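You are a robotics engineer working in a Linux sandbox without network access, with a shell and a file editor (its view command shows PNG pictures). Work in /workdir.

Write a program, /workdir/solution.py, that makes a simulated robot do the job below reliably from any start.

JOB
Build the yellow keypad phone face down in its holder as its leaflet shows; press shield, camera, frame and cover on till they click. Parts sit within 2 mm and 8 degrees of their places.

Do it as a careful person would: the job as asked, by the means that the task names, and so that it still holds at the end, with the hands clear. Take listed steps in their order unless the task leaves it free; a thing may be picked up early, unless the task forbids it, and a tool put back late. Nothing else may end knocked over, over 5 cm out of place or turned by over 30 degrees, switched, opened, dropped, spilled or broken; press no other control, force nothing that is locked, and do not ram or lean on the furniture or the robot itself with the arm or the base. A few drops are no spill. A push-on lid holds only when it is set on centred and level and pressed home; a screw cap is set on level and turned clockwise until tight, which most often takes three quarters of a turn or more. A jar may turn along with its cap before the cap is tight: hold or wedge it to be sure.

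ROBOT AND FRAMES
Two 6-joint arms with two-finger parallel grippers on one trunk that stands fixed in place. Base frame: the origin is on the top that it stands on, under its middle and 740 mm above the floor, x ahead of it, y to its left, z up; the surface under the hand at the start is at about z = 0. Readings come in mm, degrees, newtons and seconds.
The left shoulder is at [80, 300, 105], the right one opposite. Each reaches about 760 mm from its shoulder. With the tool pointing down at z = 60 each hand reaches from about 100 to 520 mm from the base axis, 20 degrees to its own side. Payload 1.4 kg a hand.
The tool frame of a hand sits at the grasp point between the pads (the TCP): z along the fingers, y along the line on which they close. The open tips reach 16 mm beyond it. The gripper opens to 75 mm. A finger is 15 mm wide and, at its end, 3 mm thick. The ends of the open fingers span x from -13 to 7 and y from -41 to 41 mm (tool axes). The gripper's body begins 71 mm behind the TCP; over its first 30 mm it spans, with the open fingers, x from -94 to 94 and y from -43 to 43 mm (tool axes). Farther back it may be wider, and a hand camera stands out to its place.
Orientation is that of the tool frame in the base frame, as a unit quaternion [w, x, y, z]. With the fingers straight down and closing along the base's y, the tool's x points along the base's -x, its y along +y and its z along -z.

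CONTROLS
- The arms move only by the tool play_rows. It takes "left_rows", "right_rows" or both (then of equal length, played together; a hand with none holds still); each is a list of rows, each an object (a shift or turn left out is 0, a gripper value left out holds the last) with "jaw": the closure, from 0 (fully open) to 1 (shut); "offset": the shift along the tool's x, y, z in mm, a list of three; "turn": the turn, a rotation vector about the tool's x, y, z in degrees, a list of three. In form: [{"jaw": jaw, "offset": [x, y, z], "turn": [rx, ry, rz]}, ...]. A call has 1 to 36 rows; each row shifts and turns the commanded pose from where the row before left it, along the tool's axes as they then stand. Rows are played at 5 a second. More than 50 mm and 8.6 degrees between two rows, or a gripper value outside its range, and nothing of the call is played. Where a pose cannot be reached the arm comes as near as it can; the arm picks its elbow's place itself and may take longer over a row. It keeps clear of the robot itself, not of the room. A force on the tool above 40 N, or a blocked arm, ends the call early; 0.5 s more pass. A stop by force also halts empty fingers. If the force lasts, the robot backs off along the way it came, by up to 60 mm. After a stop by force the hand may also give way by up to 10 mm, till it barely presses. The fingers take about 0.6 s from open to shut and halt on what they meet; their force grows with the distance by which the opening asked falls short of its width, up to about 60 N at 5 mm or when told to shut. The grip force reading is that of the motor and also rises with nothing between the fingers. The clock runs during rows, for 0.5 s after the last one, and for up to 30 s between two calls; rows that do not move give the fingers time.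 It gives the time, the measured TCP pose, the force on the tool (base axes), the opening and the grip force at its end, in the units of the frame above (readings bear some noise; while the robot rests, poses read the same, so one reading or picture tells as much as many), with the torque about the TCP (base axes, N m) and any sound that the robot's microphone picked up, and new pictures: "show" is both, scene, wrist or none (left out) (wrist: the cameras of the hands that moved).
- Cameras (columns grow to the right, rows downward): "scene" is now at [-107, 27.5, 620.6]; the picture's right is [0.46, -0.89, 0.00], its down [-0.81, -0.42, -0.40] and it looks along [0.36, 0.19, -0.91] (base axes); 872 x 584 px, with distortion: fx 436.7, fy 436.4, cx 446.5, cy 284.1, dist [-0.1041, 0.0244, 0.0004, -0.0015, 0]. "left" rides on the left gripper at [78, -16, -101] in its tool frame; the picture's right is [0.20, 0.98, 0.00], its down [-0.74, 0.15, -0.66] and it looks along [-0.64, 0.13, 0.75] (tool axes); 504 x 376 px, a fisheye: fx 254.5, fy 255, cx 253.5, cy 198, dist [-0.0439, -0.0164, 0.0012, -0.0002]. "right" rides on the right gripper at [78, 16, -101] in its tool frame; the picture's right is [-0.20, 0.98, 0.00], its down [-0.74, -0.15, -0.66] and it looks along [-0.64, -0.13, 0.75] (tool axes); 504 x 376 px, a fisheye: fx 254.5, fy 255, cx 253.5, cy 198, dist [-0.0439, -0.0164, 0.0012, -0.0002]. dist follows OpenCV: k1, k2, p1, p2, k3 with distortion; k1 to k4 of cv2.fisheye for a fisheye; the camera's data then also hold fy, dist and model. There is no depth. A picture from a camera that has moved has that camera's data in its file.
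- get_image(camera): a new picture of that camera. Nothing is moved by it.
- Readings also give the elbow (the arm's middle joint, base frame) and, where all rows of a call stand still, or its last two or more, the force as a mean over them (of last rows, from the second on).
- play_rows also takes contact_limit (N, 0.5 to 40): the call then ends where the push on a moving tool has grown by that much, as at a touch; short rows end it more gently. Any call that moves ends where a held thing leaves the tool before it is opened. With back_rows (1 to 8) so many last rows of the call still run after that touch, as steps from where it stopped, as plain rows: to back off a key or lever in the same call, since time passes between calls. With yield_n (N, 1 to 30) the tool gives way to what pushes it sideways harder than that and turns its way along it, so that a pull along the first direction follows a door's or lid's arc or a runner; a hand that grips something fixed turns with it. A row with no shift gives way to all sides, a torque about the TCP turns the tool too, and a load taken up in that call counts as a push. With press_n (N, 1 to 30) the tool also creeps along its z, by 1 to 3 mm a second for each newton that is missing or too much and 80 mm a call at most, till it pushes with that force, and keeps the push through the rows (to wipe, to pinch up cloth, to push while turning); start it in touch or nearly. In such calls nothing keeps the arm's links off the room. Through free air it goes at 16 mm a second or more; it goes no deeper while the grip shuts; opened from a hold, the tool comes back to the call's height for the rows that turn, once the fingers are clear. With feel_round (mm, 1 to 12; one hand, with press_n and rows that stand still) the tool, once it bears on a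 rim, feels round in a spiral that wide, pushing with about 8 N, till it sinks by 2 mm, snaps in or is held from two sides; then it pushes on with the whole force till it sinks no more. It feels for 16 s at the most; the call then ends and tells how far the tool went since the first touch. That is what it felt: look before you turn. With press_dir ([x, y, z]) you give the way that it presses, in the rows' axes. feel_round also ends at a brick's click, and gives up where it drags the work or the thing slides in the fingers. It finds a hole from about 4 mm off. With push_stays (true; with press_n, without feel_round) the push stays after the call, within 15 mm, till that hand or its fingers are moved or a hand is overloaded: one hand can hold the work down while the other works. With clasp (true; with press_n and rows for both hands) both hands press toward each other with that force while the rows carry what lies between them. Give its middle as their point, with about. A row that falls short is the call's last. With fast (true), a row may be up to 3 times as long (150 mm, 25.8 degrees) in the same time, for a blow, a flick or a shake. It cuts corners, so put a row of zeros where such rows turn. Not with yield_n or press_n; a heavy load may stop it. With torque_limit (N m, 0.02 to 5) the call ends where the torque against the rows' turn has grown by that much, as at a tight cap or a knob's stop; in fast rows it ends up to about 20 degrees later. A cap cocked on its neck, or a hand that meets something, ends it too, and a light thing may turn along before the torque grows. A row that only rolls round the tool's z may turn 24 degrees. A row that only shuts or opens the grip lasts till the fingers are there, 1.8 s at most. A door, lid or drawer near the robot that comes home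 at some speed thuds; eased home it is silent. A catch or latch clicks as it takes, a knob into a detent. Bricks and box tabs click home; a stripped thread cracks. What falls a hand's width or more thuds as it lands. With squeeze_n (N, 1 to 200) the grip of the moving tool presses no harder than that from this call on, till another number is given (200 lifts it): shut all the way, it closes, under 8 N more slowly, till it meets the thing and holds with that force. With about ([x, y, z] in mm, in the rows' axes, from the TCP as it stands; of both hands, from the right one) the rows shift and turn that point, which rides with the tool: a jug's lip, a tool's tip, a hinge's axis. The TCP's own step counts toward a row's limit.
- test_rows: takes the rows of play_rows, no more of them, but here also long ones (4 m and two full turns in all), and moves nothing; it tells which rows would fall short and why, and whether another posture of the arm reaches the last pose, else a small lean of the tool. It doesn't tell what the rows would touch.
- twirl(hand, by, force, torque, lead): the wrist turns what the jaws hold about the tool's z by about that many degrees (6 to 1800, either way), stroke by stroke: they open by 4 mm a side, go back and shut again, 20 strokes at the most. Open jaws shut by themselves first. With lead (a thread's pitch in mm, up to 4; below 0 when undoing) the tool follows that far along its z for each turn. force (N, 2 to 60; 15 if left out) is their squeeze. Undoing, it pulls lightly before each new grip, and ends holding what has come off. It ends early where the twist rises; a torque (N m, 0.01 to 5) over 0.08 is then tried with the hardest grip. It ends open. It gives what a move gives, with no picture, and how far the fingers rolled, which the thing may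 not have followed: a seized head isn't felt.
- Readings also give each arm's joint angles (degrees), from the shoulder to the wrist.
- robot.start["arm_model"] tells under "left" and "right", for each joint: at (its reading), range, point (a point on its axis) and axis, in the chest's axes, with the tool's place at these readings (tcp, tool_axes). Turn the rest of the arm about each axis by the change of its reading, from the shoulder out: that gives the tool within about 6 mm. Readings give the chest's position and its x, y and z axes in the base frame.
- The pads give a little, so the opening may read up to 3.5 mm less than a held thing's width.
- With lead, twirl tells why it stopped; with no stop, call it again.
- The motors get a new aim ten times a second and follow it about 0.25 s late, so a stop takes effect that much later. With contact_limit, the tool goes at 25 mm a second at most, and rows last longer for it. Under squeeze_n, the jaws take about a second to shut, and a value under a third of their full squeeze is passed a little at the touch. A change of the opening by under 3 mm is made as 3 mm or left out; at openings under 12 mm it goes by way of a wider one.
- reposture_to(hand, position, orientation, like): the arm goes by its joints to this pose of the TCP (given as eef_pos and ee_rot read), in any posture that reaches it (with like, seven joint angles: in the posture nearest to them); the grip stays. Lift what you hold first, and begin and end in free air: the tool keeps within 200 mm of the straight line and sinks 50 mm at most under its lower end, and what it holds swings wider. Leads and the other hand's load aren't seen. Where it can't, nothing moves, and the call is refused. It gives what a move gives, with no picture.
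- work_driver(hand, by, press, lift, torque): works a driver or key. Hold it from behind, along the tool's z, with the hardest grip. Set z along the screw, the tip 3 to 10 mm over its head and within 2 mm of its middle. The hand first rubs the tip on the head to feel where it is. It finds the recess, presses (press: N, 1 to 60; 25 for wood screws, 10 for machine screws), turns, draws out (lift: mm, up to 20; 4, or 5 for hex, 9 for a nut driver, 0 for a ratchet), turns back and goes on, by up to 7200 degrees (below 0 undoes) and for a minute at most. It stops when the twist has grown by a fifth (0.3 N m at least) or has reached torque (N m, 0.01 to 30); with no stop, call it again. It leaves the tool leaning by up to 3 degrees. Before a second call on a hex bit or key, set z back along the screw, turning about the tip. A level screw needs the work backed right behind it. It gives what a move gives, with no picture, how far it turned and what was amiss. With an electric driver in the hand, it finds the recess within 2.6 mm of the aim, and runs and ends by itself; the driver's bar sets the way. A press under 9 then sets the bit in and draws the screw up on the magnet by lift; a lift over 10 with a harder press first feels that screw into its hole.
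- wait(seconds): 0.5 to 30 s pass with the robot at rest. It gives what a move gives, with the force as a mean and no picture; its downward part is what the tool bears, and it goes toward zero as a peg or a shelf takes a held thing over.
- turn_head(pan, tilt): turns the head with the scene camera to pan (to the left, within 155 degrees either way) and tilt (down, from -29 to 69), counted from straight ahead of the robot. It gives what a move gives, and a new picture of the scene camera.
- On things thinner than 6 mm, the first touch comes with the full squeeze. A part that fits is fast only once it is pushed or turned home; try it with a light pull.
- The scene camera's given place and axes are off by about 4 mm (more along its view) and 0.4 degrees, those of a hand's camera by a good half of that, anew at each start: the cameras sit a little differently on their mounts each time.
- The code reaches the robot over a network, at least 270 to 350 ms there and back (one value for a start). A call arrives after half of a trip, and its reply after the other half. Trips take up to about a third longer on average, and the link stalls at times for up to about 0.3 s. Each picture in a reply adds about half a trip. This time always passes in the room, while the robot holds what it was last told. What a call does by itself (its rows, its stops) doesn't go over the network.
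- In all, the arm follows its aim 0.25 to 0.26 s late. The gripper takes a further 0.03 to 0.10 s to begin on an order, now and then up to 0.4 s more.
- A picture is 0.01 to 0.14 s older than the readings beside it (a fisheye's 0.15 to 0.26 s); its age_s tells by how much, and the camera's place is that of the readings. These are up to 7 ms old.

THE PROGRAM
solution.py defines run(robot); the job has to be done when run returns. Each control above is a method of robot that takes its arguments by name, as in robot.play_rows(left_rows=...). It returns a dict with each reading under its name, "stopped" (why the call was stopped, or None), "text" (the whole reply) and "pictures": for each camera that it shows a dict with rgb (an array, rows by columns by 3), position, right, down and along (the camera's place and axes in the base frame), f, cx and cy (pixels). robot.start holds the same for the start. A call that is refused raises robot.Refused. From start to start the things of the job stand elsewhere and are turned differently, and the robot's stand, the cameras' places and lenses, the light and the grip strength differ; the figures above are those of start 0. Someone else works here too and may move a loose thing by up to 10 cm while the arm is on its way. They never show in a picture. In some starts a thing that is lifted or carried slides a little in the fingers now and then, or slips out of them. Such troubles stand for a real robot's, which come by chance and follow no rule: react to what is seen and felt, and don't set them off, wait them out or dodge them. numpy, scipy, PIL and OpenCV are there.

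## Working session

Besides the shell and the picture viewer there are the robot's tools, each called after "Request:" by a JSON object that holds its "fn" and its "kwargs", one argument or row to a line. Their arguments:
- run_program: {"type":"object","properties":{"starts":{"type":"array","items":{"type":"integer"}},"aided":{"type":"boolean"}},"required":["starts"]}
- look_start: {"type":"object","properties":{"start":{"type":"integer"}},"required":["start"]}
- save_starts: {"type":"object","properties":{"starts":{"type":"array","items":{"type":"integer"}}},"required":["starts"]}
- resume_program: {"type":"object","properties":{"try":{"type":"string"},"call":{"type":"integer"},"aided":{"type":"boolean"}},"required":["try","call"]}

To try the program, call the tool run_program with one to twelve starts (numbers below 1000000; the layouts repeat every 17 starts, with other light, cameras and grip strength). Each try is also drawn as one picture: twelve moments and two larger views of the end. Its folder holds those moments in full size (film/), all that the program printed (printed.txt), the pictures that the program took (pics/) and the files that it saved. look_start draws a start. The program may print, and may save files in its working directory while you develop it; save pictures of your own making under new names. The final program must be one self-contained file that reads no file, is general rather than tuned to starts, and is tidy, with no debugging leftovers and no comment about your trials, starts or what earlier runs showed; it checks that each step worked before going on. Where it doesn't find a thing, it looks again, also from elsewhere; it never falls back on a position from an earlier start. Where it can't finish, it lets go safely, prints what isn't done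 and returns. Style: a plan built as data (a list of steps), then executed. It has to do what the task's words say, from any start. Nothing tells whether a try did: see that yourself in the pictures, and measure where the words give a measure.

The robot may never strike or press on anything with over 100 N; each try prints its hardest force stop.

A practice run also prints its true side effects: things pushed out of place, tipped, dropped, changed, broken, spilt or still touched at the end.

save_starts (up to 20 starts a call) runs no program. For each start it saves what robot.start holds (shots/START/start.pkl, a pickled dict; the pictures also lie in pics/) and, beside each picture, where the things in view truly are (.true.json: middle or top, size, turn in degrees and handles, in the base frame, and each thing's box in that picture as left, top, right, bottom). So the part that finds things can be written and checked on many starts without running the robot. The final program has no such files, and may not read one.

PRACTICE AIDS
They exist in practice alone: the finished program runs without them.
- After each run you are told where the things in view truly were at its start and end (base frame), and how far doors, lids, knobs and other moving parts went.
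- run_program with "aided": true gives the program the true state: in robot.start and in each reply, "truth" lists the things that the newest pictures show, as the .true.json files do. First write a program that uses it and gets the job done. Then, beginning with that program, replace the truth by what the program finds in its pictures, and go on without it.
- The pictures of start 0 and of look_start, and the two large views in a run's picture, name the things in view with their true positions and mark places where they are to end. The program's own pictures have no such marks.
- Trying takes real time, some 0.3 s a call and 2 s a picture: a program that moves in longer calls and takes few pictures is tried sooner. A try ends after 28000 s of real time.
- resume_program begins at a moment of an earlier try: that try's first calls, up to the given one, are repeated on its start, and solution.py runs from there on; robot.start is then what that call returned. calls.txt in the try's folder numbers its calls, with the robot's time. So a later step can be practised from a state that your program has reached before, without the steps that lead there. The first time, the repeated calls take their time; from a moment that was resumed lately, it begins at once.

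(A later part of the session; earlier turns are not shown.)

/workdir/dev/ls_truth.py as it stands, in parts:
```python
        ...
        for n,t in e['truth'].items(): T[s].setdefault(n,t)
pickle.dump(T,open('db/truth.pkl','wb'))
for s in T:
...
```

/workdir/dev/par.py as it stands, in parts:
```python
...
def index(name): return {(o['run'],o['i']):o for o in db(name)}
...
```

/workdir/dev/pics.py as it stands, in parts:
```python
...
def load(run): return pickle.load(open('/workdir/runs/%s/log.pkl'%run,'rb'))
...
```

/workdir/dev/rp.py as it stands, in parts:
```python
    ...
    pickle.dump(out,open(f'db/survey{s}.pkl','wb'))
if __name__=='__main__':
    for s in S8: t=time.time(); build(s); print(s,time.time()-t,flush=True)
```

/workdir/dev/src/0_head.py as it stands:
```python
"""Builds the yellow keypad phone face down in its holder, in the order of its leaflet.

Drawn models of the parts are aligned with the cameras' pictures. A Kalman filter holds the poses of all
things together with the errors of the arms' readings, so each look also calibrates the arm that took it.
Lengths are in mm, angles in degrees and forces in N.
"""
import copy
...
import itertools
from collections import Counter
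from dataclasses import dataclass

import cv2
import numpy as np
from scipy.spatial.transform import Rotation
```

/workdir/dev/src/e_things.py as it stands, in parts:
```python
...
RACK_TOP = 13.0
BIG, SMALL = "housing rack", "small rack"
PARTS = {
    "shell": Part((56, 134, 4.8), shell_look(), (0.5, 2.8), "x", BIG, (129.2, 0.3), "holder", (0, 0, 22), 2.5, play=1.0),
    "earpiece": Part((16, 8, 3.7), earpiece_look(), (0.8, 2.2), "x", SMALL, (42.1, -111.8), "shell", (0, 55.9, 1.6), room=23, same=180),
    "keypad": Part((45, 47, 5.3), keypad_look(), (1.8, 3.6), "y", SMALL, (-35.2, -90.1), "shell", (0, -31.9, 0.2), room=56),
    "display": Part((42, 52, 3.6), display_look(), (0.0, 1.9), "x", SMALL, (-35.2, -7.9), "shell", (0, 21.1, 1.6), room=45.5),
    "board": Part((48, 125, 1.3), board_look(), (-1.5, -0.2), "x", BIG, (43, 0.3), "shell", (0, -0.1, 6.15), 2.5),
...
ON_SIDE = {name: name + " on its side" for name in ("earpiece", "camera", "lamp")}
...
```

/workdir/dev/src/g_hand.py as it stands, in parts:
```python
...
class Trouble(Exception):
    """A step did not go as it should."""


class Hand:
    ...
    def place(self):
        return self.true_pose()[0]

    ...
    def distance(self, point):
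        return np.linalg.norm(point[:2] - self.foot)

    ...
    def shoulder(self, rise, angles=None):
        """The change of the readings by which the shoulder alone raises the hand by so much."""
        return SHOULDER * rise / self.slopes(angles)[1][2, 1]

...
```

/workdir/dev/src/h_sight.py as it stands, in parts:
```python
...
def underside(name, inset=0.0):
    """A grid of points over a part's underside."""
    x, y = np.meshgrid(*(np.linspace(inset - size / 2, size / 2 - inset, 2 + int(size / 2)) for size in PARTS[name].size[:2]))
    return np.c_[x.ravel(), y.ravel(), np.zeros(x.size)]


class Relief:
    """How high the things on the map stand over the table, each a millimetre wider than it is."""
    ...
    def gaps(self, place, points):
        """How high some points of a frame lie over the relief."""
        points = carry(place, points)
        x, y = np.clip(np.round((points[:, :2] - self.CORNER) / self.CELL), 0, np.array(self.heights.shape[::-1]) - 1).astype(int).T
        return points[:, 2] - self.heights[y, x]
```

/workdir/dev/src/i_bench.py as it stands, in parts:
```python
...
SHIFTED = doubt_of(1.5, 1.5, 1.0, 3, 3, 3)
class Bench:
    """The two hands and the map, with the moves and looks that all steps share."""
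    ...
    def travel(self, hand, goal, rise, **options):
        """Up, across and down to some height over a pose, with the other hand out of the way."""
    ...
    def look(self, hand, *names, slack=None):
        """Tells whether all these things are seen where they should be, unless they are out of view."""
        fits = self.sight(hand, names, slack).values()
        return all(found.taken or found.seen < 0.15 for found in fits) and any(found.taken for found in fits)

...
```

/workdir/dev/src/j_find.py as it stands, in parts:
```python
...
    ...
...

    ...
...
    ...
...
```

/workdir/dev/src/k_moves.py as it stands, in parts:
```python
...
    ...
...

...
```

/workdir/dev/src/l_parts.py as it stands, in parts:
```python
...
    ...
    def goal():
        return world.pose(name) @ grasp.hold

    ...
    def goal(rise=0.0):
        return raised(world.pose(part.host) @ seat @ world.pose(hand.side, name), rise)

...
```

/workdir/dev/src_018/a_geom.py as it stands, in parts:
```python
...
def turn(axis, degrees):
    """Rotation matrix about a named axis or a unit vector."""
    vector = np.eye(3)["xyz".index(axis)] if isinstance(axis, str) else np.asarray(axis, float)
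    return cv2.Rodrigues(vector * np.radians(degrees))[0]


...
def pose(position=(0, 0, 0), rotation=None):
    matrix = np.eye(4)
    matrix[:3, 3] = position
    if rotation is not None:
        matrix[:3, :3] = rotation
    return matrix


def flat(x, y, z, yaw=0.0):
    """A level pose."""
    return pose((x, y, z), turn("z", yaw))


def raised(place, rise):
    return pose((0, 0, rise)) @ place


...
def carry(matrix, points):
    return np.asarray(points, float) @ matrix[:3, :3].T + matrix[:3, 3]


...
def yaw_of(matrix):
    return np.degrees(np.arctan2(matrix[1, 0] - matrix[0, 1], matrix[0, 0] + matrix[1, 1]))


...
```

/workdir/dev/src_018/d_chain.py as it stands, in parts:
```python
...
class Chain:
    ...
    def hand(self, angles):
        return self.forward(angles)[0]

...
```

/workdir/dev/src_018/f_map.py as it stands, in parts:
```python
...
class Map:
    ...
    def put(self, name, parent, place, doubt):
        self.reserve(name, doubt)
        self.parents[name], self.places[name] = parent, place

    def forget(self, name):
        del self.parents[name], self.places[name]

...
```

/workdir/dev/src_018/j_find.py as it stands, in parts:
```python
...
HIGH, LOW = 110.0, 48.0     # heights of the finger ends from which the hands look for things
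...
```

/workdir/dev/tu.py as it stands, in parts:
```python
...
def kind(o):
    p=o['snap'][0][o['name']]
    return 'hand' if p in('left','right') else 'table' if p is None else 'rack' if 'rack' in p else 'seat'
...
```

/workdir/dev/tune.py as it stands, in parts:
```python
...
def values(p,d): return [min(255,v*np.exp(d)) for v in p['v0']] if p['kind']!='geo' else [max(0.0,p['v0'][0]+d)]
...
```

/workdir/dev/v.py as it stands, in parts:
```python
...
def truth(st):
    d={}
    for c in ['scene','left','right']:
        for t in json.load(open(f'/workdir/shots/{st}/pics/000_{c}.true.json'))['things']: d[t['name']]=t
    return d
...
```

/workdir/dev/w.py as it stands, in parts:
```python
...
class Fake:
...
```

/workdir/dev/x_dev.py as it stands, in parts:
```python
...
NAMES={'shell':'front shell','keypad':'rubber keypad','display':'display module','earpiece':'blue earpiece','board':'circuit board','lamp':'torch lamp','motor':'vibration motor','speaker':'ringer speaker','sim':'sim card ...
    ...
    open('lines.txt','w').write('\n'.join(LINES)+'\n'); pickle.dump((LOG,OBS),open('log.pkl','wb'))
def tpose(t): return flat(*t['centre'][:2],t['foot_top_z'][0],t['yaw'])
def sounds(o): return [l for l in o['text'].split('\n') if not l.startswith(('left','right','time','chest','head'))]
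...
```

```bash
        say('  touch', name, err(hand, goal()), hand.reply[hand.side + '_contact_force'])

    def feel(self, hand, name, stand, within):
        """Takes in that the hand bears on something, and so stands as high as this pose in a thing's frame."""
        error = hand.place[2, 3] - (self.world.pose(name) @ stand)[2, 3]
        say('  feel', name, error)
        if abs(error) < within:
            place = inv(self.world.pose(name)) @ raised(hand.place, -error)
            self.world.measure(name, hand.side, place, (99, 99, 0.2, 99, 99, 99))
E
cat > src/j_find.py <<'E'
# ---------------------------------------------------------------- finding a part that may lie anywhere

LOW = 48.0                      # height of the finger ends over a part for a close look
SURE, LIKELY = 0.45, 0.25       # likenesses
FAR = 545.0                     # the leaflet stands beyond this
LEANS = [(np.cos(angle), np.sin(angle), 0) for angle in np.radians(np.arange(0, 360, 60))]


@dataclass
class Lead:
    likeness: float
    posture: str            # the part's name, or that of its look on its side
    place: np.ndarray


def postures_of(name):
    return [name, ON_SIDE[name]] if name in ON_SIDE else [name]


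def loose_doubt(posture):
    tilt = 8 if radius_of(posture) > 12 else 4
    return doubt_of(4, 4, 6, tilt, tilt, 10)


def lead_to(posture, likeness, place):
    """A part on its side shows little of itself, so that its likeness counts for less."""
    return Lead(likeness - (0 if PARTS[posture].host else 0.15), posture, place)


def sightings(world, view, name, plane, reach, thorough):
    """Leads to where a view shows a part on a level plane, within reach of its origin; the best first."""
    backdrops = {fixture: (Shape(assemble(world, fixture)), inv(view.place) @ world.pose(fixture)) for fixture in FIXTURES}
    pixel, leads = np.linalg.norm((view.place - plane)[:3, 3]) / view.focal[0], []
    for posture in postures_of(name):
        shape, radius, doubt = Shape(LOOKS[posture]), radius_of(posture), loose_doubt(posture)
        cell = max(0.8 * pixel, radius / 16)
        yaws = np.arange(0, PARTS[posture].same, min(30, np.degrees(2.5 * cell / radius)))
        found = search(view, shape, inv(view.place) @ plane, reach, yaws, cell, count=3)
        if thorough and posture == name:
            leaning = []
            for axis in LEANS:
                half = np.abs(np.cross(axis, (0, 0, 1))) @ PARTS[name].size / 2
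                rise = min(0.45 * half, 14)
                lean = pose(rotation=turn(axis, np.degrees(np.arcsin(rise / half))))
                leaning += search(view, shape, inv(view.place) @ raised(plane, rise), reach, yaws, cell, count=2, lean=lean)
            found += sorted(leaning, key=lambda pair: -pair[0])[:4]
        for _, thing in found:
            backdrop = backdrops.get(fixture_at(world, view.place @ thing, radius + 5))
            rough = fit(view, shape, thing, doubt, 1.5 * cell, backdrop=backdrop, rounds=6)
            fine = fit(view, shape, thing, doubt, max(0.7 * pixel, radius / 50), rough.place, backdrop=backdrop, rounds=6)
            leads.append(lead_to(posture, fine.likeness, view.place @ fine.place))
    return sorted(leads, key=lambda lead: -lead.likeness)


def triangulate(world, views, lead):
    """A lead as several views bear it out, worked out on a map of its own."""
    sketch, posture = Map(), lead.posture
    for name in LOOKS:
        if name in world.places:
            sketch.put(name, world.parents[name], world.places[name], np.zeros((6, 6)))
    parent = fixture_at(world, lead.place, radius_of(posture) + 5)
    sketch.put(posture, parent, inv(world.pose(parent)) @ lead.place, loose_doubt(posture))
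    for _ in range(2):
        sketch.reserve(posture, loose_doubt(posture))
        likenesses = []
        for view in views:
            sketch.put(view.camera, None, view.place, doubt_of(0.3, 0.3, 0.3, 0.08, 0.08, 0.08))
            found = observe(sketch, view, posture, None, least=0.25)
            likenesses.append(found.likeness * found.taken)
    return lead_to(posture, np.sort(likenesses)[-2:].mean(), sketch.pose(posture))


def settle(world, name):
    """Takes in that a part rests on what is under it, and that it lies level unless it is propped up."""
    relief, place, points = Relief(world, name), world.pose(name), underside(name, 1.5)
    level = tilt_of(place) < 3 or np.median(relief.gaps(place, points)) < 1.8
    place, tilt = (flat(*place[:3, 3], yaw_of(place)), 0.3) if level else (place, 99)
    gaps = relief.gaps(place, points)
    gaps = gaps[np.abs(gaps) < 3.5]
    rest = raised(place, -np.percentile(gaps, 25 if level else 0)) if len(gaps) else place
    world.measure(None, name, rest, (99, 99, (0.3 if level else 1.0) if len(gaps) else 99, tilt, tilt, 99))


class Finder:
    """Searches the table with the hands' cameras for parts that are not on the map."""

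    def __init__(self, bench):
        self.bench, self.world = bench, bench.world
        self.leads, self.hints, self.visits = {name: [] for name in PARTS if PARTS[name].host}, {}, 0

    def lose(self, posture):
        """Takes a part off the map, with all that lies in it, and keeps in mind where it was."""
        for child in self.world.children(posture):
            self.lose(child)
        name = next(name for name in self.leads if posture in postures_of(name))
        self.hints[name], self.leads[name] = self.world.pose(posture)[:2, 3], []
        self.world.forget(posture)

    def posture(self, name):
        return next((posture for posture in postures_of(name) if posture in self.world.places), None)

    def find(self, name):
        """Makes sure that a part is on the map, and returns the name under which it is there."""
        if not self.posture(name) and not any(self.tour(name, spots) for spots in self.tours(name)):
            raise Trouble(f"the {name} is nowhere to be seen")
        return self.posture(name)

    def tours(self, name):
        """Lists of places to look at: round where the part was last, then all over the table, twice."""
        if name in self.hints:
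            hint = self.hints.pop(name)
            yield [hint]
            yield [hint + offset for offset in ((-60, -60), (60, -60), (60, 60), (-60, 60))]
        middle = self.world.pose("holder")[1, 3]
        for xs, ys in (((160, 310, 460), (30, -120, -270, 180)), ((150, 240, 380, 460), (-45, -195, -320, 105, 255, 405))):
            spots = [np.array((x, middle + y)) for column, y in enumerate(ys) for x in xs[::-1 if column % 2 else 1]]
            first = self.visits % len(spots) if len(xs) == 3 else 0
            yield spots[first:] + spots[:first]

    def tour(self, name, spots):
        for spot in spots:
            if self.follow(name, SURE):
                return True
            self.visits += len(spots) == 12
            self.scout(name, (np.clip(spot[0], 150, 460), spot[1], 0))
        return self.follow(name, LIKELY)

    def scout(self, wanted, spot):
        """Looks at a place from high up, and notes leads to all parts that are missing."""
        try:
            view = self.bench.view(self.bench.hover(np.array(spot), HIGH))
        except Trouble:
            return
        holder, planes = self.world.pose("holder"), [(flat(*spot[:2], 2), 110)]
        if np.abs(holder[:2, 3] - spot[:2]).max() < 130:
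            planes.append((raised(holder, Relief(self.world).gaps(holder, underside("shell")).mean() * -1), 70))
        for name, leads in self.leads.items():
            for plane, reach in planes if not self.posture(name) else []:
                found = sightings(self.world, view, name, plane, reach, name == wanted)
                leads += [lead for lead in found if lead.likeness > LIKELY and lead.place[0, 3] < FAR]
                say(' scout', np.array(spot), name, [(l.posture[-4:], round(l.likeness, 2), l.place[:3, 3].round().tolist()) for l in found[:2]])

    def follow(self, name, least):
        """Goes after the best few leads of at least this likeness. Tells whether one led to the part."""
        for _ in range(3):
            lead = max(self.leads[name], key=lambda lead: lead.likeness, default=None)
            if lead is None or lead.likeness < least:
                break
            self.leads[name] = [other for other in self.leads[name] if np.linalg.norm((other.place - lead.place)[:2, 3]) > 15]
            if self.confirm(name, lead):
                return True
        return False

    def confirm(self, name, lead):
        """Looks at a lead from three sides, high up and then close by, and puts the part on the map if it is there."""
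        bench, world = self.bench, self.world
        for close in (False, True):
            point = lead.place[:3, 3]
            try:
                hand = bench.hover(point, LOW if close else HIGH - point[2])
            except Trouble:
                return False
            views = [bench.view(hand) for _ in bench.circle(hand)]
            bottom = carry(lead.place, underside(lead.posture))[:, 2].min()
            leads = [lead] + sightings(world, views[0], name, flat(*point[:2], max(bottom, 0)), 12 + radius_of(name) / 4, True)[:3]
            lead = max((triangulate(world, views, one) for one in leads), key=lambda one: one.likeness)
            say(' confirm', lead.posture, lead.likeness, step_of(lead.place), tilt_of(lead.place), len(views), true(name))
            if lead.likeness < (SURE if close else LIKELY + 0.05) or not -8 < lead.place[2, 3] < 50:
                return False
        world.put(lead.posture, hand.camera, inv(views[-1].place) @ lead.place, doubt_of(0.7, 0.7, 1.5, 2, 2, 2))
        world.hand_to(lead.posture, fixture_at(world, lead.place, radius_of(name) + 5))
        settle(world, lead.posture)
        say(' FOUND', lead.posture, world.parents[lead.posture], step_of(world.pose(lead.posture)), true(name))
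        return True
E
git -C /workdir status >/dev/null 2>&1; rm src/j_parts.py
cat > src/k_moves.py <<'E'
# ---------------------------------------------------------------- planning how to move a part

MOST_ROLL = 125.0


@dataclass
class Berth:
    """A place where a part can be set down: its seat, or somewhere to take hold of it anew."""
    host: str
    place: np.ndarray
    seat: bool = False


@dataclass
class Grasp:
    hold: np.ndarray        # the hand's pose in the part's frame
    kind: tuple             # the axis along which the fingers close, and which way round the hand is
    opening: float
    clearance: float        # how far the hand could go down from there
    fit_for_seat: bool
    cost: float


@dataclass
class Move:
    name: str
    hand: Hand
    grasp: Grasp
    berth: Berth
    cost: float


def hold_for(part, axis, yaw, pitch, shift, tips):
    """The hand's pose in a part's frame, with the pads' touching patch at `shift` from the middle of its sides."""
    lean = np.radians(abs(pitch))
    patch = min(5.5, 0.5 * min(part.size[2] - tips, 3.0) / max(np.tan(lean), 1e-3))
    middle = flat(0, 0, tips + patch * np.sin(lean), yaw - 90 * axis) @ hand_pose((shift, 0, 0), 0, pitch)
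    return middle @ pose((6.4 - patch if pitch >= 0 else patch - 4.6, 0, 0))


def finger_sweep(width, opening):
    """Points of the space through which the fingers shut from an opening to a width, in the hand's frame."""
    points = []
    for height in (0, 1.5, 3, 5, 8, 12, 18, 26, 36):
        (near, _), _, (far, outer), _ = finger_section(height, opening, 1)
        x, y = np.meshgrid(*(np.linspace(a, b, 2 + int((b - a) / 2)) for a, b in ((near, far), (width / 2 + 1, outer))))
        points += [np.c_[x.ravel(), side * y.ravel(), np.full(x.size, height)] for side in (-1, 1)]
    return np.vstack(points)


class Planner:
    """Chooses the hand, the grasp and the place to go to for a part that is on the map."""

    def __init__(self, bench, name, misses):
        self.bench, self.world, self.name, self.part, self.misses = bench, bench.world, name, PARTS[name], misses
        self.relief = Relief(bench.world, name)
        corners = np.vstack([carry(self.world.pose(fixture), np.pad(LOOKS[fixture][0][0], ((0, 0), (0, 1)))) for fixture in FIXTURES])
        self.span = corners[:, 1].min(), corners[:, 1].max()

    def plan(self, to_seat=True):
        """A move straight to the seat if that is easy, or else to a place from which it is; None if there is none."""
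        source, to_seat = self.world.pose(self.name), to_seat and self.part.host
        moves = [self.best(source, self.seats())] if to_seat else [None]
        if not moves[0] or moves[0].cost > 45:
            moves.append(self.best(source, self.stages(), onward=to_seat))
        return min(filter(None, moves), key=lambda move: move.cost + 25 * (not move.berth.seat), default=None)

    def seats(self):
        return [Berth(self.part.host, flat(*self.part.seat, spin), True) for spin in range(0, 360, self.part.same)]

    def stages(self):
        """Free places on the racks. A part on its side is set down there tipped so far that it falls on its back."""
        part, radius = self.part, radius_of(self.name)
        spots = [(other.rack, (*other.slot, RACK_TOP)) for other in PARTS.values() if other is part and part.rack
                 or other.rack == SMALL and min(other.size[:2]) > 30 and radius < 35]
        spots += [(BIG, (*other.slot, 6)) for other in PARTS.values() if other.rack == BIG and radius < 35 and part.size[2] > 2]
        tipped = np.eye(4) if part.host else pose((0, 0, 0.5 + 0.35 * part.size[1]), turn("x", -45))
        berths = [Berth(rack, flat(*spot, yaw) @ tipped) for rack, spot in spots for yaw in range(0, 360, 45 if radius < 35 else 180)]
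        return [berth for berth in berths if self.relief.gaps(self.place_of(berth), underside(self.name, -3)).min() > -1.5]

    def place_of(self, berth):
        return self.world.pose(berth.host) @ berth.place

    def grasps(self, source, easy):
        """The grasps whose fingers keep clear of everything round a part that lies in this pose."""
        part, deeper = self.part, 0.0 if easy else 0.5 * min(sum(self.misses.values()), 2) * (self.part.tips[1] < 0)
        tips, pitches = np.mean(part.tips) - deeper, range(0, 21, 5) if easy else range(-25, 51, 5)
        for axis in range(2 if part.host and part.size[1] < OPEN - 8 else 1):
            width, scale = part.size[axis], max(1.0, part.size[1 - axis] / 20)
            sweeps = [(width + margin, finger_sweep(width, width + margin)) for margin in (12, 6, 3.5)]
            rank = part.grips.find("xy"[axis])
            for yaw, pitch, shift in itertools.product((90, 270), pitches, (0,) if easy else (0, 2, -2, 4, -4)):
                hold = hold_for(part, axis, yaw, pitch, shift * scale, tips)
                for tight, (opening, sweep) in enumerate(sweeps):
                    clearance = self.relief.gaps(source @ hold, sweep).min()
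                    lift = max(0.0, 0.3 - clearance)
                    if tips + lift < max(part.size[2] - 0.7, 0.45):
                        plain = rank >= 0 and abs(shift * scale) <= 2 and tips + lift < part.tips[1] + 0.3 and pitch <= 35
                        cost = (abs(pitch) + 3 * (pitch < 0) + 8 * max(rank, 0) + 3 * abs(shift) + 6 * tight + 10 * lift
                                + 15 * self.misses[axis, yaw] * (not easy))
                        yield Grasp(raised(hold, lift), (axis, yaw), opening, clearance + lift, plain, cost)
                    if lift == 0:
                        break

    def awkwardness(self, hand, place):
        """What a pose of the hand costs: for the wrist's roll, the arm's reach, and a camera over unknown ground."""
        roll, camera = abs(wrap(yaw_of(place) - hand.bearing(place[:3, 3]))), carry(place, (-90, 0, 110))[1]
        outside = max(0.0, self.span[0] - camera, camera - self.span[1])
        return np.inf if roll > MOST_ROLL else 0.02 * roll + 0.01 * hand.distance(place[:3, 3]) + 0.3 * outside

    def best(self, source, berths, onward=False, easy=False):
        """The cheapest move from a pose to one of some berths; with `onward`, one from which the seat is easy to reach."""
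        targets, options = [self.place_of(berth) for berth in berths], []
        for grasp, hand in itertools.product(list(self.grasps(source, easy)), self.bench.hands):
            cost = grasp.cost + self.awkwardness(hand, source @ grasp.hold)
            ends = [(self.awkwardness(hand, target @ grasp.hold), index) for index, target in enumerate(targets)
                    if cost < np.inf and (grasp.fit_for_seat or not berths[index].seat)]
            ends = sorted(end for end in ends if end[0] < np.inf)
            if ends:
                options.append((cost + ends[0][0], cost, grasp, hand, ends))
        leads_on = functools.cache(lambda index: self.best(targets[index], self.seats(), easy=True) is not None)
        for _, cost, grasp, hand, ends in sorted(options, key=lambda option: option[0]):
            if self.bench.reaches(hand, source @ grasp.hold):
                width = self.part.size[grasp.kind[0]]
                sweep = finger_sweep(width, width + 8)
                for end_cost, index in ends:
                    end = targets[index] @ grasp.hold
                    if ((berths[index].seat or self.relief.gaps(end, sweep).min() > -1.0) and self.bench.reaches(hand, end)
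                            and (not onward or leads_on(index))):
                        return Move(self.name, hand, grasp, berths[index], cost + end_cost)
        return None
E
cat > src/l_parts.py <<'E'
# ---------------------------------------------------------------- handling parts


class Gone(Trouble):
    """A part is not where the map has it."""


def nearest_seat(world, name):
    part = PARTS[name]
    return flat(*part.seat, np.round(yaw_of(world.pose(name, part.host)) / part.same) * part.same)


def lie_of(world, name):
    """How a part lies in the frame of its seat."""
    return inv(nearest_seat(world, name)) @ world.pose(name, PARTS[name].host)


def pick(bench, move):
    """Takes a part by its sides and lifts it."""
    world, hand, name, grasp, part = bench.world, move.hand, move.name, move.grasp, PARTS[move.name]
    axis, planned = grasp.kind[0], world.places[name]
    width, window = part.size[axis], (part.tips[1] - part.tips[0]) / 2

    def goal():
        return world.pose(name) @ grasp.hold

    bench.travel(hand, goal(), 28, opening=grasp.opening)
    if not bench.look(hand, name, slack=doubt_of(4, 4, 0.3, 0.3, 0.3, 5)):
        raise Gone(f"the {name} is not where it was")
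    if np.linalg.norm((world.places[name] - planned)[:2, 3]) > 4:
        raise Trouble(f"the {name} has shifted")
    hand.drive(hand.stance(goal()) + hand.shoulder(part.size[2] + 6), look=True)
    for _ in range(4):
        if not bench.look(hand, name):
            raise Gone(f"the {name} is not where it was")
        if hand.trim(goal(), (grasp.opening - width) / 8, 2.0):
            break
    on_floor = grasp.clearance < 2.5 and world.parents[name] != part.host
    if on_floor:
        hand.sink(hand.place[2, 3] - goal()[2, 3] + grasp.clearance + 1, look=True)
        bench.look(hand, name)
        bench.feel(hand, name, raised(grasp.hold, -grasp.clearance), 2.5)
    if not on_floor or grasp.clearance > window + 0.1 or abs(hand.place[2, 3] - goal()[2, 3] + grasp.clearance) > 1:
        for attempt in range(10):
            slack = window + 0.06 * max(attempt - 3, 0)
            if hand.trim(goal(), 0.8, 1.0, (-slack, slack)):
                break
            if not bench.look(hand, name) or tilt_of(inv(goal()) @ hand.place) > 6:
                raise Trouble(f"the fingers do not get round the {name}")
    say('  pick err', err(hand, goal()))
    hand.grip(0, part.squeeze)
    if not width - 3.5 < hand.width < width + 1.5:
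        raise Trouble(f"the fingers did not close on the {name}")
    order = [0, 1, 2, 3, 4, 5] if axis else [1, 0, 2, 4, 3, 5]
    world.hand_to(name, hand.side)
    world.loosen(name, doubt_of(*np.array([0.3, 3, 0.2, 3, 0.7, 5])[order]))
    world.measure(hand.side, name, inv(grasp.hold), np.array([99, 0.1, 99, 0.3, 99, 0.3])[order])
    hand.holding = name
    hand.drive(hand.over(hand.angles, 25), [hand.angles + hand.shoulder(8)], look=True)
    if hand.width < width - 3.5:
        raise Trouble(f"the {name} did not come up with the fingers")
    bench.look(hand, name)
    say('  in hand', step_of(inv(grasp.hold) @ world.pose(hand.side, name)), hand.width)


def insert(bench, move):
    """Lines the held part up over its seat by sight, sets it down there and lets go."""
    world, hand, name, part, seat = bench.world, move.hand, move.name, PARTS[move.name], move.berth.place

    def goal(rise=0.0):
        return raised(world.pose(part.host) @ seat @ world.pose(hand.side, name), rise)

    bench.travel(hand, goal(), 22)
    if not bench.look(hand, part.host, name, slack=SHIFTED):
        raise Trouble(f"the {name} and the {part.host} are not both to be seen")
    say('  in hand', step_of(inv(move.grasp.hold) @ world.pose(hand.side, name)), hand.width)
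    hand.drive(hand.stance(goal(part.depth)) + hand.shoulder(12), look=True)
    bench.look(hand, part.host, name)
    hand.drive(hand.stance(goal(part.depth)) + hand.shoulder(6), look=True)
    for jitter in ((0, 0), (0, 0), (0.5, 0), (-0.5, 0), None):
        for attempt in range(8):
            bench.look(hand, part.host)
            within = part.play * (0.45 + 0.04 * attempt)
            if hand.trim(pose((*(jitter or (0, 0)), 0)) @ goal(part.depth), within, np.degrees(2 * within / max(part.size[:2]))):
                break
        say('  lined', step_of(inv(seat) @ world.pose(name, part.host)), attempt)
        hand.sink(hand.place[2, 3] - goal()[2, 3], look=True)
        bench.look(hand, part.host, name)
        lie = inv(seat) @ world.pose(name, part.host)
        ray = lie[:3, 3] - (inv(seat) @ world.pose(hand.camera, part.host))[:3, 3]
        offset = lie[:2, 3] + ray[:2] / ray[2] * (np.clip(lie[2, 3], 0, part.depth + part.proud) - lie[2, 3])
        low = lie[2, 3] < part.depth + part.proud or hand.place[2, 3] < (world.pose(part.host) @ seat)[2, 3] + 1.0
        say('  down ', step_of(lie), offset, low, hand.reply[hand.side + '_contact_force'], true(name))
        if jitter is None or low and np.abs(offset).max() < part.play + 0.15:
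            break
        hand.drive(hand.stance(goal(part.depth)) + hand.shoulder(6), [hand.angles + hand.shoulder(11)], look=True)
    release(bench, move, min(max(12.2, part.size[move.grasp.kind[0]] + 4.5), part.room))


def lay_down(bench, move):
    """Sets the held part down on a rack."""
    world, hand, name, berth = bench.world, move.hand, move.name, move.berth

    def goal():
        return world.pose(berth.host) @ berth.place @ world.pose(hand.side, name)

    bench.travel(hand, goal(), 22)
    bench.look(hand, berth.host, name)
    hand.drive(hand.stance(goal()) + hand.shoulder(8), look=True)
    for _ in range(3):
        bench.look(hand, berth.host)
        if hand.trim(goal(), 0.7, 3):
            break
    hand.sink(hand.place[2, 3] - goal()[2, 3])
    release(bench, move, max(14, PARTS[name].size[move.grasp.kind[0]] + 8))
    world.put(name, berth.host, berth.place, doubt_of(1.5, 1.5, 0.15, 0.3, 0.3, 4))


def release(bench, move, opening):
    """Takes the strain off the hand, lets go of the held part and draws the fingers up clear of it."""
    hand = move.hand
    hand.play([hand.ease()] * 2)
    hand.grip(opening)
    bench.world.hand_to(move.name, move.berth.host)
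    hand.holding = None
    hand.rise(16, pace=0.2)


def inspect(bench, names, clicked):
    """Looks at parts in the phone from three sides, and returns those that do not lie flat in their seats."""
    world = bench.world
    for name in names:
        part = PARTS[name]
        tilt = np.degrees(1.2 / np.array(part.size[1::-1]))
        seat = raised(nearest_seat(world, name), part.proud * (name not in clicked))
        world.put(name, part.host, seat, doubt_of(1, 1, 1, *tilt, 2 * tilt.min()))
    world.loosen("shell", doubt_of(0.4, 0.4, 0, 0, 0, 0.3))
    middle = np.mean([world.pose(name)[:3, 3] for name in names], axis=0)
    hand, views = bench.hover(middle, CLEAR - middle[2]), Counter()
    for _ in bench.circle(hand):
        views.update(name for name, found in bench.sight(hand, names, SHIFTED).items() if found.taken)
    bad = []
    for name in names:
        part, lie = PARTS[name], lie_of(world, name)
        rise = lie[2, 3] - part.proud * (name not in clicked)
        say('RESULT', name, step_of(lie), views[name], true(name))
        if views[name] < 2 or rise > 0.55 * part.depth or np.abs(lie[:2, 3]).max() > part.play + 0.6:
            bad.append(name)
    return bad


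def press(bench, name, spot, clicked):
    """Presses on a spot of a part with the shut fingers, harder and harder, until `clicked()` holds."""
    hand, stand = bench.fingertip(name, spot)
    bench.touch(hand, name, stand)
    for force in (8, 14, 20, 26, 32):
        if not clicked():
            hand.play([hand.leaning(np.array([0, 0, -force]))] * 4, pace=0.3)
            say('  press', force, err(hand, bench.world.pose(name) @ stand), hand.reply[hand.side + '_contact_force'], sounds(hand.reply))
    hand.play([hand.ease()] * 2, pace=0.3)
    hand.rise(16, pace=0.3)
E
cat > src/m_job.py <<'E'
# ---------------------------------------------------------------- the job

PLAN = [
    ("survey",), ("take_stock",), ("gauge_fingers",),
    ("fit", "shell"),
    ("fit", "earpiece"), ("fit", "keypad"), ("fit", "display"), ("check", "shell", "earpiece", "keypad", "display"),
    ("fit", "board"),
    ("fit", "camera"), ("press", "camera"), ("fit", "shield"), ("press", "shield"),
    ("fit", "motor"), ("fit", "lamp"),
    ("fit", "sim"), ("fit", "speaker"), ("check", "motor", "lamp", "sim", "speaker"),
    ("fit", "frame"), ("press", "frame"),
    ("fit", "battery"),
    ("fit", "cover"), ("press", "cover"), ("check", "shell"),
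]


class Job:
    """The steps of the plan. Each returns once it has worked, and raises Trouble if it cannot be done."""

    def __init__(self, robot):
        self.bench = Bench(robot)
        self.world, self.finder = self.bench.world, Finder(self.bench)
        self.move = None            # the move that is under way
        self.clicked, self.clicks_before = set(), {}

    def survey(self):
        """Learns how the hands' cameras sit, and finds holder and racks with the head's camera."""
        bench, world = self.bench, self.world
        for hand in bench.hands:
            observe_fingers(world, hand)
            bench.park(hand)
            for opening in (45, 18):
                hand.grip(opening, look=True)
                observe_fingers(world, hand)
        for pan, tilt in ((0, 62), (25, 60), (-25, 60), (0, 48)):
            picture = Picture(bench.robot.turn_head(pan=pan, tilt=tilt)["pictures"]["scene"], "scene")
            world.put("scene", None, picture.read, doubt_of(4, 4, 5, 0.4, 0.4, 0.4))
            if all([name in world.places or self.spot_fixture(picture, name) for name in FIXTURES]):
                return
        raise Trouble("the holder and both racks are not to be seen")

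    def spot_fixture(self, picture, name):
        world, doubt = self.world, doubt_of(10, 10, 0.2, 0.05, 0.05, 3)
        stock = [part for part in PARTS if PARTS[part].rack == name]
        world.put(name, None, flat(340, 0, 0, -90), doubt)
        for part in stock:
            world.put(part, name, flat(*PARTS[part].slot, RACK_TOP), doubt_of(0.4, 0.4, 0.1, 0.2, 0.2, 0.7))
        for _, thing in search(picture, Shape(assemble(world, name)), world.pose(name, "scene"), 460, range(-40, 41, 4), 3.0):
            place = world.pose("scene") @ thing
            world.put(name, None, flat(*place[:2, 3], 0, yaw_of(place)), doubt)
            found = observe(world, picture, name, None)
            if found.taken and found.likeness > SURE:
                return True
        for thing in stock + [name]:
            world.forget(thing)
        return False

    def take_stock(self):
        """Looks over the racks, and takes the parts that are not in their slots off the map."""
        bench, world = self.bench, self.world
        for rack, spots in ((BIG, [(85, 0, 0), (-85, 0, 0)]), (SMALL, [(0, -65, 0), (0, 65, 0)])):
            likeness = dict.fromkeys(world.children(rack), 0.0)
            for spot in spots:
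                view = bench.view(bench.hover(carry(world.pose(rack), spot), HIGH))
                for name in likeness:
                    likeness[name] = max(likeness[name], observe(world, view, name, None).likeness)
            say('stock', {name: round(value, 2) for name, value in likeness.items()})
            for name in likeness:
                if likeness[name] < 0.35:
                    world.forget(name)

    def gauge_fingers(self):
        """Each hand touches some flat tops within its reach, to learn where its fingers end."""
        bench = self.bench
        for hand in sorted(bench.hands, key=lambda hand: hand is not bench.active):
            for name, spot in (("battery", (0, 0, 5.3)), ("holder", (0, 0, 22)), ("board", (0, 10, 1.3))):
                try:
                    stand = bench.fingertip(name, spot, [hand])[1] if name in self.world.places else None
                    if stand is not None and tilt_of(stand) < 12:
                        bench.touch(hand, name, stand)
                        bench.feel(hand, name, stand, 1.6)
                        hand.rise(16)
                except Trouble:
                    self.recover()

    def fit(self, name):
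        """Puts a part in its seat from wherever it lies, and goes on until it is seen to sit well."""
        misses = Counter()
        for _ in range(14):
            posture = self.finder.find(name)
            try:
                if self.at_seat(posture) and not inspect(self.bench, [name], self.clicked):
                    return
                self.shift(posture, misses)
            except Trouble as trouble:
                say('TROUBLE', trouble)
                self.recover(trouble)
        raise Trouble(f"the {name} does not go into its seat")

    def at_seat(self, posture):
        part = PARTS[posture]
        if part.host not in self.world.places:
            return False
        lie = step_of(lie_of(self.world, posture))
        return self.world.parents[posture] == part.host or np.abs(lie[:3]).max() < 3 and np.abs(lie[3:]).max() < 10

    def shift(self, posture, misses, to_seat=True):
        """Picks a part up and takes it to its seat, or else to a rack."""
        bench = self.bench
        self.move = move = Planner(bench, posture, misses).plan(to_seat)
        if move is None:
            self.finder.lose(posture)
            raise Trouble(f"no hand can take the {posture}")
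        say(move.hand.side, posture, 'kind', move.grasp.kind, 'hold', step_of(move.grasp.hold), 'open', move.grasp.opening, 'clear', move.grasp.clearance, 'to', move.berth.host, step_of(move.berth.place), 'cost', move.cost)
        self.clicks_before[posture] = self.clicks()
        try:
            pick(bench, move)
        except Trouble as trouble:
            misses[move.grasp.kind] += not isinstance(trouble, Gone)
            raise
        (insert if move.berth.seat else lay_down)(bench, move)
        if not PARTS[posture].host:
            self.finder.lose(posture)

    def check(self, *names):
        """Looks over parts again before they are covered, and puts right those that have been disturbed."""
        for name in inspect(self.bench, names, self.clicked):
            self.fit(name)

    def clicks(self):
        return sum(hand.clicks for hand in self.bench.hands)

    def press(self, name):
        """Presses a part till it clicks. One that does not is taken out and put in again."""
        def clicked():
            return self.clicks() > self.clicks_before[name]

        for _ in range(3):
            try:
                for spot in PARTS[name].spots * 2:
                    if not clicked():
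                        press(self.bench, name, spot, clicked)
                say('PRESSED', name, clicked())
                if not clicked():
                    self.shift(name, Counter())
            except Trouble as trouble:
                say('TROUBLE', trouble)
                self.recover(trouble)
            if clicked():
                self.clicked.add(name)
                return
            self.fit(name)
        raise Trouble(f"the {name} does not click")

    def recover(self, trouble=None):
        """Gets the hand empty and clear of the work, and the map right about what it held."""
        hand, move = self.bench.active, self.move
        if isinstance(trouble, Gone):
            self.finder.lose(move.name)
        if hand is None:
            return
        hand.play([hand.ease()] * 3, pace=0.3)
        if hand.holding and hand.width > PARTS[move.name].size[move.grasp.kind[0]] - 3.5:
            self.put_aside()
        elif hand.holding:
            self.finder.lose(hand.holding)
            hand.holding = None
        elif hand.width > 1.5 and hand.reply[hand.side + "_grasp_force"] > 5:
            hand.grip(max(12.2, hand.width + 4.5))
        if hand.place[2, 3] < CLEAR - 5:
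            hand.drive(hand.over(hand.angles, CLEAR - hand.place[2, 3]), [hand.angles + hand.shoulder(8)], pace=0.5)

    def put_aside(self):
        """Lays the held part down on a rack, from where it can be taken anew."""
        bench, move = self.bench, self.move
        hand, planner = move.hand, Planner(bench, move.name, Counter())
        holds = [self.world.pose(hand.side, move.name), move.grasp.hold]
        for hold, berth in itertools.product(holds, planner.stages()):
            end = planner.place_of(berth) @ hold
            if planner.awkwardness(hand, end) < np.inf and bench.reaches(hand, end):
                self.world.places[move.name] = inv(hold)
                lay_down(bench, Move(move.name, hand, move.grasp, berth, 0.0))
                return self.finder.lose(move.name)
        raise Trouble(f"there is nowhere to put the {move.name}")

    def withdraw(self):
        if self.bench.active:
            self.bench.park(self.bench.active)


def run(robot):
    job = Job(robot)
    for index, (step, *arguments) in enumerate(PLAN):
        say('=====', step, *arguments)
        try:
            getattr(job, step)(*arguments)
        except (Trouble, robot.Refused) as trouble:
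            print(f"Stopped: {trouble}. Not done:", ", ".join(" ".join(step) for step in PLAN[index:]))
            break
    job.withdraw()
E
sed -i 's/^import copy$/import copy\nimport functools/' src/0_head.py
python - <<'E'
s=open('/workdir/dev/x_dev.py').read()
s=s.replace("def run(real):","_run=run\ndef experiment(robot): _run(robot)\ndef run(real):")
s=s.replace("t=TRUTH.get(NAMES[name],{})","t=TRUTH.get(NAMES.get(name.split()[0]),{})")
s=s.replace("""    OBS.append(""","""    if not world.arms: return f
    OBS.append(""").replace("'m',f.match,'v',f.seen,","'m',f.match,'l',f.likeness,'v',f.seen,").replace("    say('   see'","    if f.seen>0: say('   see'")
s=s.replace("LINES.append('[%d] '%(len(LOG))+","LINES.append('[%d] '%(len(LOG)-1)+")
s=s.replace("def finish():\n","def finish():\n    say('END cpu',time.process_time())\n")
open('/workdir/dev/x_dev.py','w').write(s)
E
./mk.sh x_dev.py
```

```text
(no output)
```

```bash
cd /workdir/dev; cat > ed.py <<'E'
def sub(f,*pairs):
    f='/workdir/dev/src/'+f if not f.startswith('x_') else '/workdir/dev/'+f; s=open(f).read()
    for a,b in zip(pairs[::2],pairs[1::2]):
        assert s.count(a)==1,(f,s.count(a),a[:80]); s=s.replace(a,b)
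    open(f,'w').write(s)
def between(f,a,b,new):
    f='/workdir/dev/src/'+f; s=open(f).read(); i=s.index(a); j=s.index(b,i) if b else len(s); open(f,'w').write(s[:i]+new+s[j:])
E
python - <<'E'
from ed import *
sub('0_head.py','import Counter','import Counter, deque')
sub('g_hand.py','''    """A step did not go as it should."""
''','''    """Something did not go as it should, and may be tried again."""


class Gone(Trouble):
    """A part is not where the map has it."""


class Missed(Trouble):
    """A grasp did not take."""


class Stuck(Exception):
    """A step cannot be done."""
''')
sub('l_parts.py','''class Gone(Trouble):
    """A part is not where the map has it."""


''','','Trouble(f"the fingers do not get','Missed(f"the fingers do not get','Trouble(f"the fingers did not close','Missed(f"the fingers did not close','Trouble(f"the {name} did not come','Missed(f"the {name} did not come',
'''    bench.travel(hand, goal(), 28, opening=grasp.opening)
''','''    relief, sweep = Relief(world), finger_sweep(width - 6, grasp.opening + 6)
    hover = 6.5 - min(0.0, *(relief.gaps(goal() @ pose((x, 0, 0)), sweep).min() for x in (-3, 3)))
    bench.travel(hand, goal(), hover + 19, opening=grasp.opening)
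''','hand.shoulder(part.size[2] + 6)','hand.shoulder(hover)',
'''    bench.travel(hand, goal(), 22)
    if not bench.look(hand, part.host, name, slack=SHIFTED):
        raise''','''    for rise in (22, 34):
        bench.travel(hand, goal(), rise)
        if bench.look(hand, part.host, name, slack=SHIFTED):
            break
    else:
        raise''')
between('j_find.py','    def find(self, name):','    def scout(','''    def find(self, name):
        """Makes sure that a part is on the map, and returns the name under which it is there."""
        if not self.posture(name) and not any(self.tour(name, spots) for spots in self.tours(name)):
            raise Stuck(f"the {name} is nowhere to be seen")
        return self.posture(name)

    def raster(self, xs, ys):
        middle = self.world.pose("holder")[1, 3]
        return [(x, middle + y) for column, y in enumerate(ys) for x in xs[::-1 if column % 2 else 1]]

    def usual_round(self):
        """The places about the holder, going on from the one that was looked at last."""
        self.round = self.round or deque(self.raster((160, 310, 460), (30, -120, -270, 180)))
        for _ in range(len(self.round)):
            self.round.rotate(-1)
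            yield self.round[-1]

    def tours(self, name):
        """Lists of places to look at: where the part was last, round that, and then all over the table, twice."""
        if name in self.hints:
            hint = self.hints.pop(name)
            yield [hint]
            yield [hint + offset for offset in ((-60, -60), (60, -60), (60, 60), (-60, 60))]
        yield self.usual_round()
        yield self.raster((150, 240, 380, 460), (-45, -195, -320, 105, 255, 405))

    def tour(self, name, spots):
        if self.follow(name, SURE):
            return True
        for x, y in spots:
            self.scout(name, np.array((np.clip(x, 150, 460), y, 0)))
            if self.follow(name, SURE):
                return True
        return self.follow(name, LIKELY)

''')
sub('j_find.py','self.hints, self.visits = {name: [] for name in PARTS if PARTS[name].host}, {}, 0','self.hints, self.round = {name: [] for name in PARTS if PARTS[name].host}, {}, None',
'self.bench.hover(np.array(spot), HIGH)','self.bench.hover(spot, HIGH)','raised(holder, Relief(self.world).gaps(holder, underside("shell")).mean() * -1)','raised(holder, -Relief(self.world).gaps(holder, underside("shell")).mean())')
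sub('m_job.py','''            posture = self.finder.find(name)
            try:
''','''            try:
                posture = self.finder.find(name)
''','''        except Trouble as trouble:
            misses[move.grasp.kind] += not isinstance(trouble, Gone)
''','''        except Missed:
            misses[move.grasp.kind] += 1
''','raise Trouble("the holder and both','raise Stuck("the holder and both','raise Trouble(f"the {name} does not go','raise Stuck(f"the {name} does not go','raise Trouble(f"the {name} does not click','raise Stuck(f"the {name} does not click',
'raise Trouble(f"there is nowhere','raise Stuck(f"there is nowhere','except (Trouble, robot.Refused)','except (Stuck, Trouble, robot.Refused)','raises Trouble if it cannot','raises Stuck if it cannot')
sub('k_moves.py','''        spots = [(other.rack, (*other.slot, RACK_TOP)) for other in PARTS.values() if other is part and part.rack
                 or other.rack == SMALL and min(other.size[:2]) > 30 and radius < 35]
        spots += [(BIG, (*other.slot, 6)) for other in PARTS.values() if other.rack == BIG and radius < 35 and part.size[2] > 2]
''','''        spots = [(part.rack, (*part.slot, RACK_TOP))] if part.rack else []
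        if radius < 35 and part.tips[0] >= 0:
            spots += [(other.rack, (*other.slot, RACK_TOP if other.rack == SMALL else 6)) for other in PARTS.values()
                      if other is not part and other.size[0] > 30]
''')
E
cat > pl.py <<'E'
# planner on all layouts, with the true places
from rp import *
import sys, multiprocessing as mp
T=pickle.load(open('db/truth.pkl','rb'))
HY={**{s:170 for s in(0,2,10,13)},**{s:-30 for s in(1,4,7,9,11,16)},**{s:-130 for s in(3,6,8,12,14,15)},5:-80}
def rigid(a,b):
    a,b=np.array(a,float),np.array(b,float); ma,mb=a.mean(0),b.mean(0); H=(b-mb).T@(a-ma); y=np.degrees(np.arctan2(H[1,0]-H[0,1],H[0,0]+H[1,1])); return flat(*(mb-turn('z',y)[:2,:2]@ma),0,y)
def bench_for(s):
    B=Bench(Fake(pickle.load(open(f'/workdir/shots/{s}/start.pkl','rb')))); W=B.world; W.put('holder',None,flat(345,HY[s],0,-90),np.eye(6))
    for h in B.hands: h.permits=lambda g:min(x.distance(carry(g,(0,0,100))) for x in B.hands)>150
    for r in(BIG,SMALL):
        ns=[n for n,p in PARTS.items() if p.rack==r and n not in('display','shield','lamp')]; k=[n for n in ns if NAMES[n] in T[s]]
        W.put(r,None,rigid([PARTS[n].slot for n in k],[T[s][NAMES[n]]['centre'][:2] for n in k]),np.eye(6))
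        for n in ns: W.put(n,r,flat(*PARTS[n].slot,13),np.eye(6))
    return B,W
def job(s):
    B,W=bench_for(s); out=[]
    for n,p in PARTS.items():
        if not p.host: continue
        po=n
        if n not in W.places:
            t=T[s].get(NAMES[n])
            if not t: continue
            P=tpose(t)
            if t['tilt']>60: po=ON_SIDE[n]
            elif t['tilt']:
                best=None; R=Relief(W); u=underside(n,1.5)
                for a in range(0,360,5):
                    Q=pose((*t['centre'][:2],t['centre'][2]-p.size[2]/2),turn((np.cos(np.radians(a)),np.sin(np.radians(a)),0),t['tilt'])@turn('z',t['yaw'])); z=carry(Q,underside(n))[:,2]; g=R.gaps(Q,u)
                    e=abs(z.min()-t['foot_top_z'][0])+2*max(0,-g.min())
                    if best is None or e<best[0]: best=e,Q
                P=best[1]
            W.put(po,None,P,np.eye(6))
        for hop in range(3):
            t0=time.time(); m=Planner(B,po,Counter()).plan(); dt=time.time()-t0
            if m is None: out.append(f'{po}: NONE {dt:.0f}s'); break
            g=m.grasp; pit=np.degrees(np.arcsin(g.hold[2,0]))
            if m.cost>22 or not m.berth.seat or hop or dt>3: out.append(f'{po}:{m.hand.side[0]}{"xy"[g.kind[0]]} p{pit:.0f} o{g.opening-PARTS[po].size[g.kind[0]]:.0f} z{g.hold[2,3]:.1f} c{m.cost:.0f}'+('' if m.berth.seat else f' ->{m.berth.host[0]}{m.berth.place[:2,3].round()}')+(f' {dt:.0f}s' if dt>2 else ''))
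            if m.berth.seat: break
            W.forget(po); po=n; W.put(n,m.berth.host,flat(*m.berth.place[:2,3],6 if m.berth.place[2,3]<12 else 13,yaw_of(m.berth.place)),np.eye(6))
        W.put(n,p.host,flat(*p.seat),np.eye(6))
    return f'{s}: '+' | '.join(out)
if __name__=='__main__':
    with mp.Pool(2) as P: print('\n'.join(P.map(job,[int(a) for a in sys.argv[1:]] or range(17),1)))
E
time python pl.py
```

```text
0: lamp:rx p5 o12 z1.8 c27 ->s[-35. -90.] | lamp:lx p0 o12 z1.2 c9 | sim:ly p20 o12 z0.9 c31
1: earpiece:rx p-20 o12 z3.1 c26 ->s[  42. -112.] | earpiece:lx p20 o12 z3.7 c32 | display:lx p15 o6 z3.3 c39
2: display:ry p40 o12 z5.1 c51 ->s[-35. -90.] | display:lx p0 o12 z0.9 c7 | sim:ly p20 o12 z0.9 c31
3: frame:lx p20 o12 z3.8 c30 | cover:lx p20 o12 z4.7 c30
4: display:ly p30 o12 z4.2 c39 ->h[129.   0.] | display:lx p0 o12 z0.9 c11
5: lamp:rx p-20 o12 z2.8 c38
6: display:rx p-15 o12 z2.1 c24 | shield:rx p-5 o12 z1.3 c27 | frame:lx p20 o12 z3.8 c31 | cover:lx p20 o12 z4.7 c30
7: shield:ly p15 o12 z2.6 c26
8: display:rx p0 o12 z0.9 c7 ->h[129.   0.] | display:lx p20 o12 z3.1 c31 | cover: NONE 2s
9: earpiece:rx p-15 o12 z2.7 c23 ->s[  42. -112.] | earpiece:lx p15 o12 z3.2 c27
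10: display:rx p45 o12 z5.5 c56 ->s[-35. -90.] | display:lx p0 o12 z0.9 c9 | sim:ly p20 o12 z0.9 c31
11: 
12: cover:lx p20 o12 z4.7 c29
13: shield:lx p20 o12 z3.1 c38
14: lamp on its side: NONE 0s | frame:lx p20 o12 z3.8 c29 | cover:lx p20 o12 z4.7 c28
15: display:lx p20 o12 z3.1 c32 | cover:lx p20 o12 z4.7 c29
16: display:ry p0 o12 z0.9 c8 ->s[-35. -90.] | display:rx p0 o12 z0.9 c9
real	0m14.195s
user	0m25.995s
sys	0m0.549s
```

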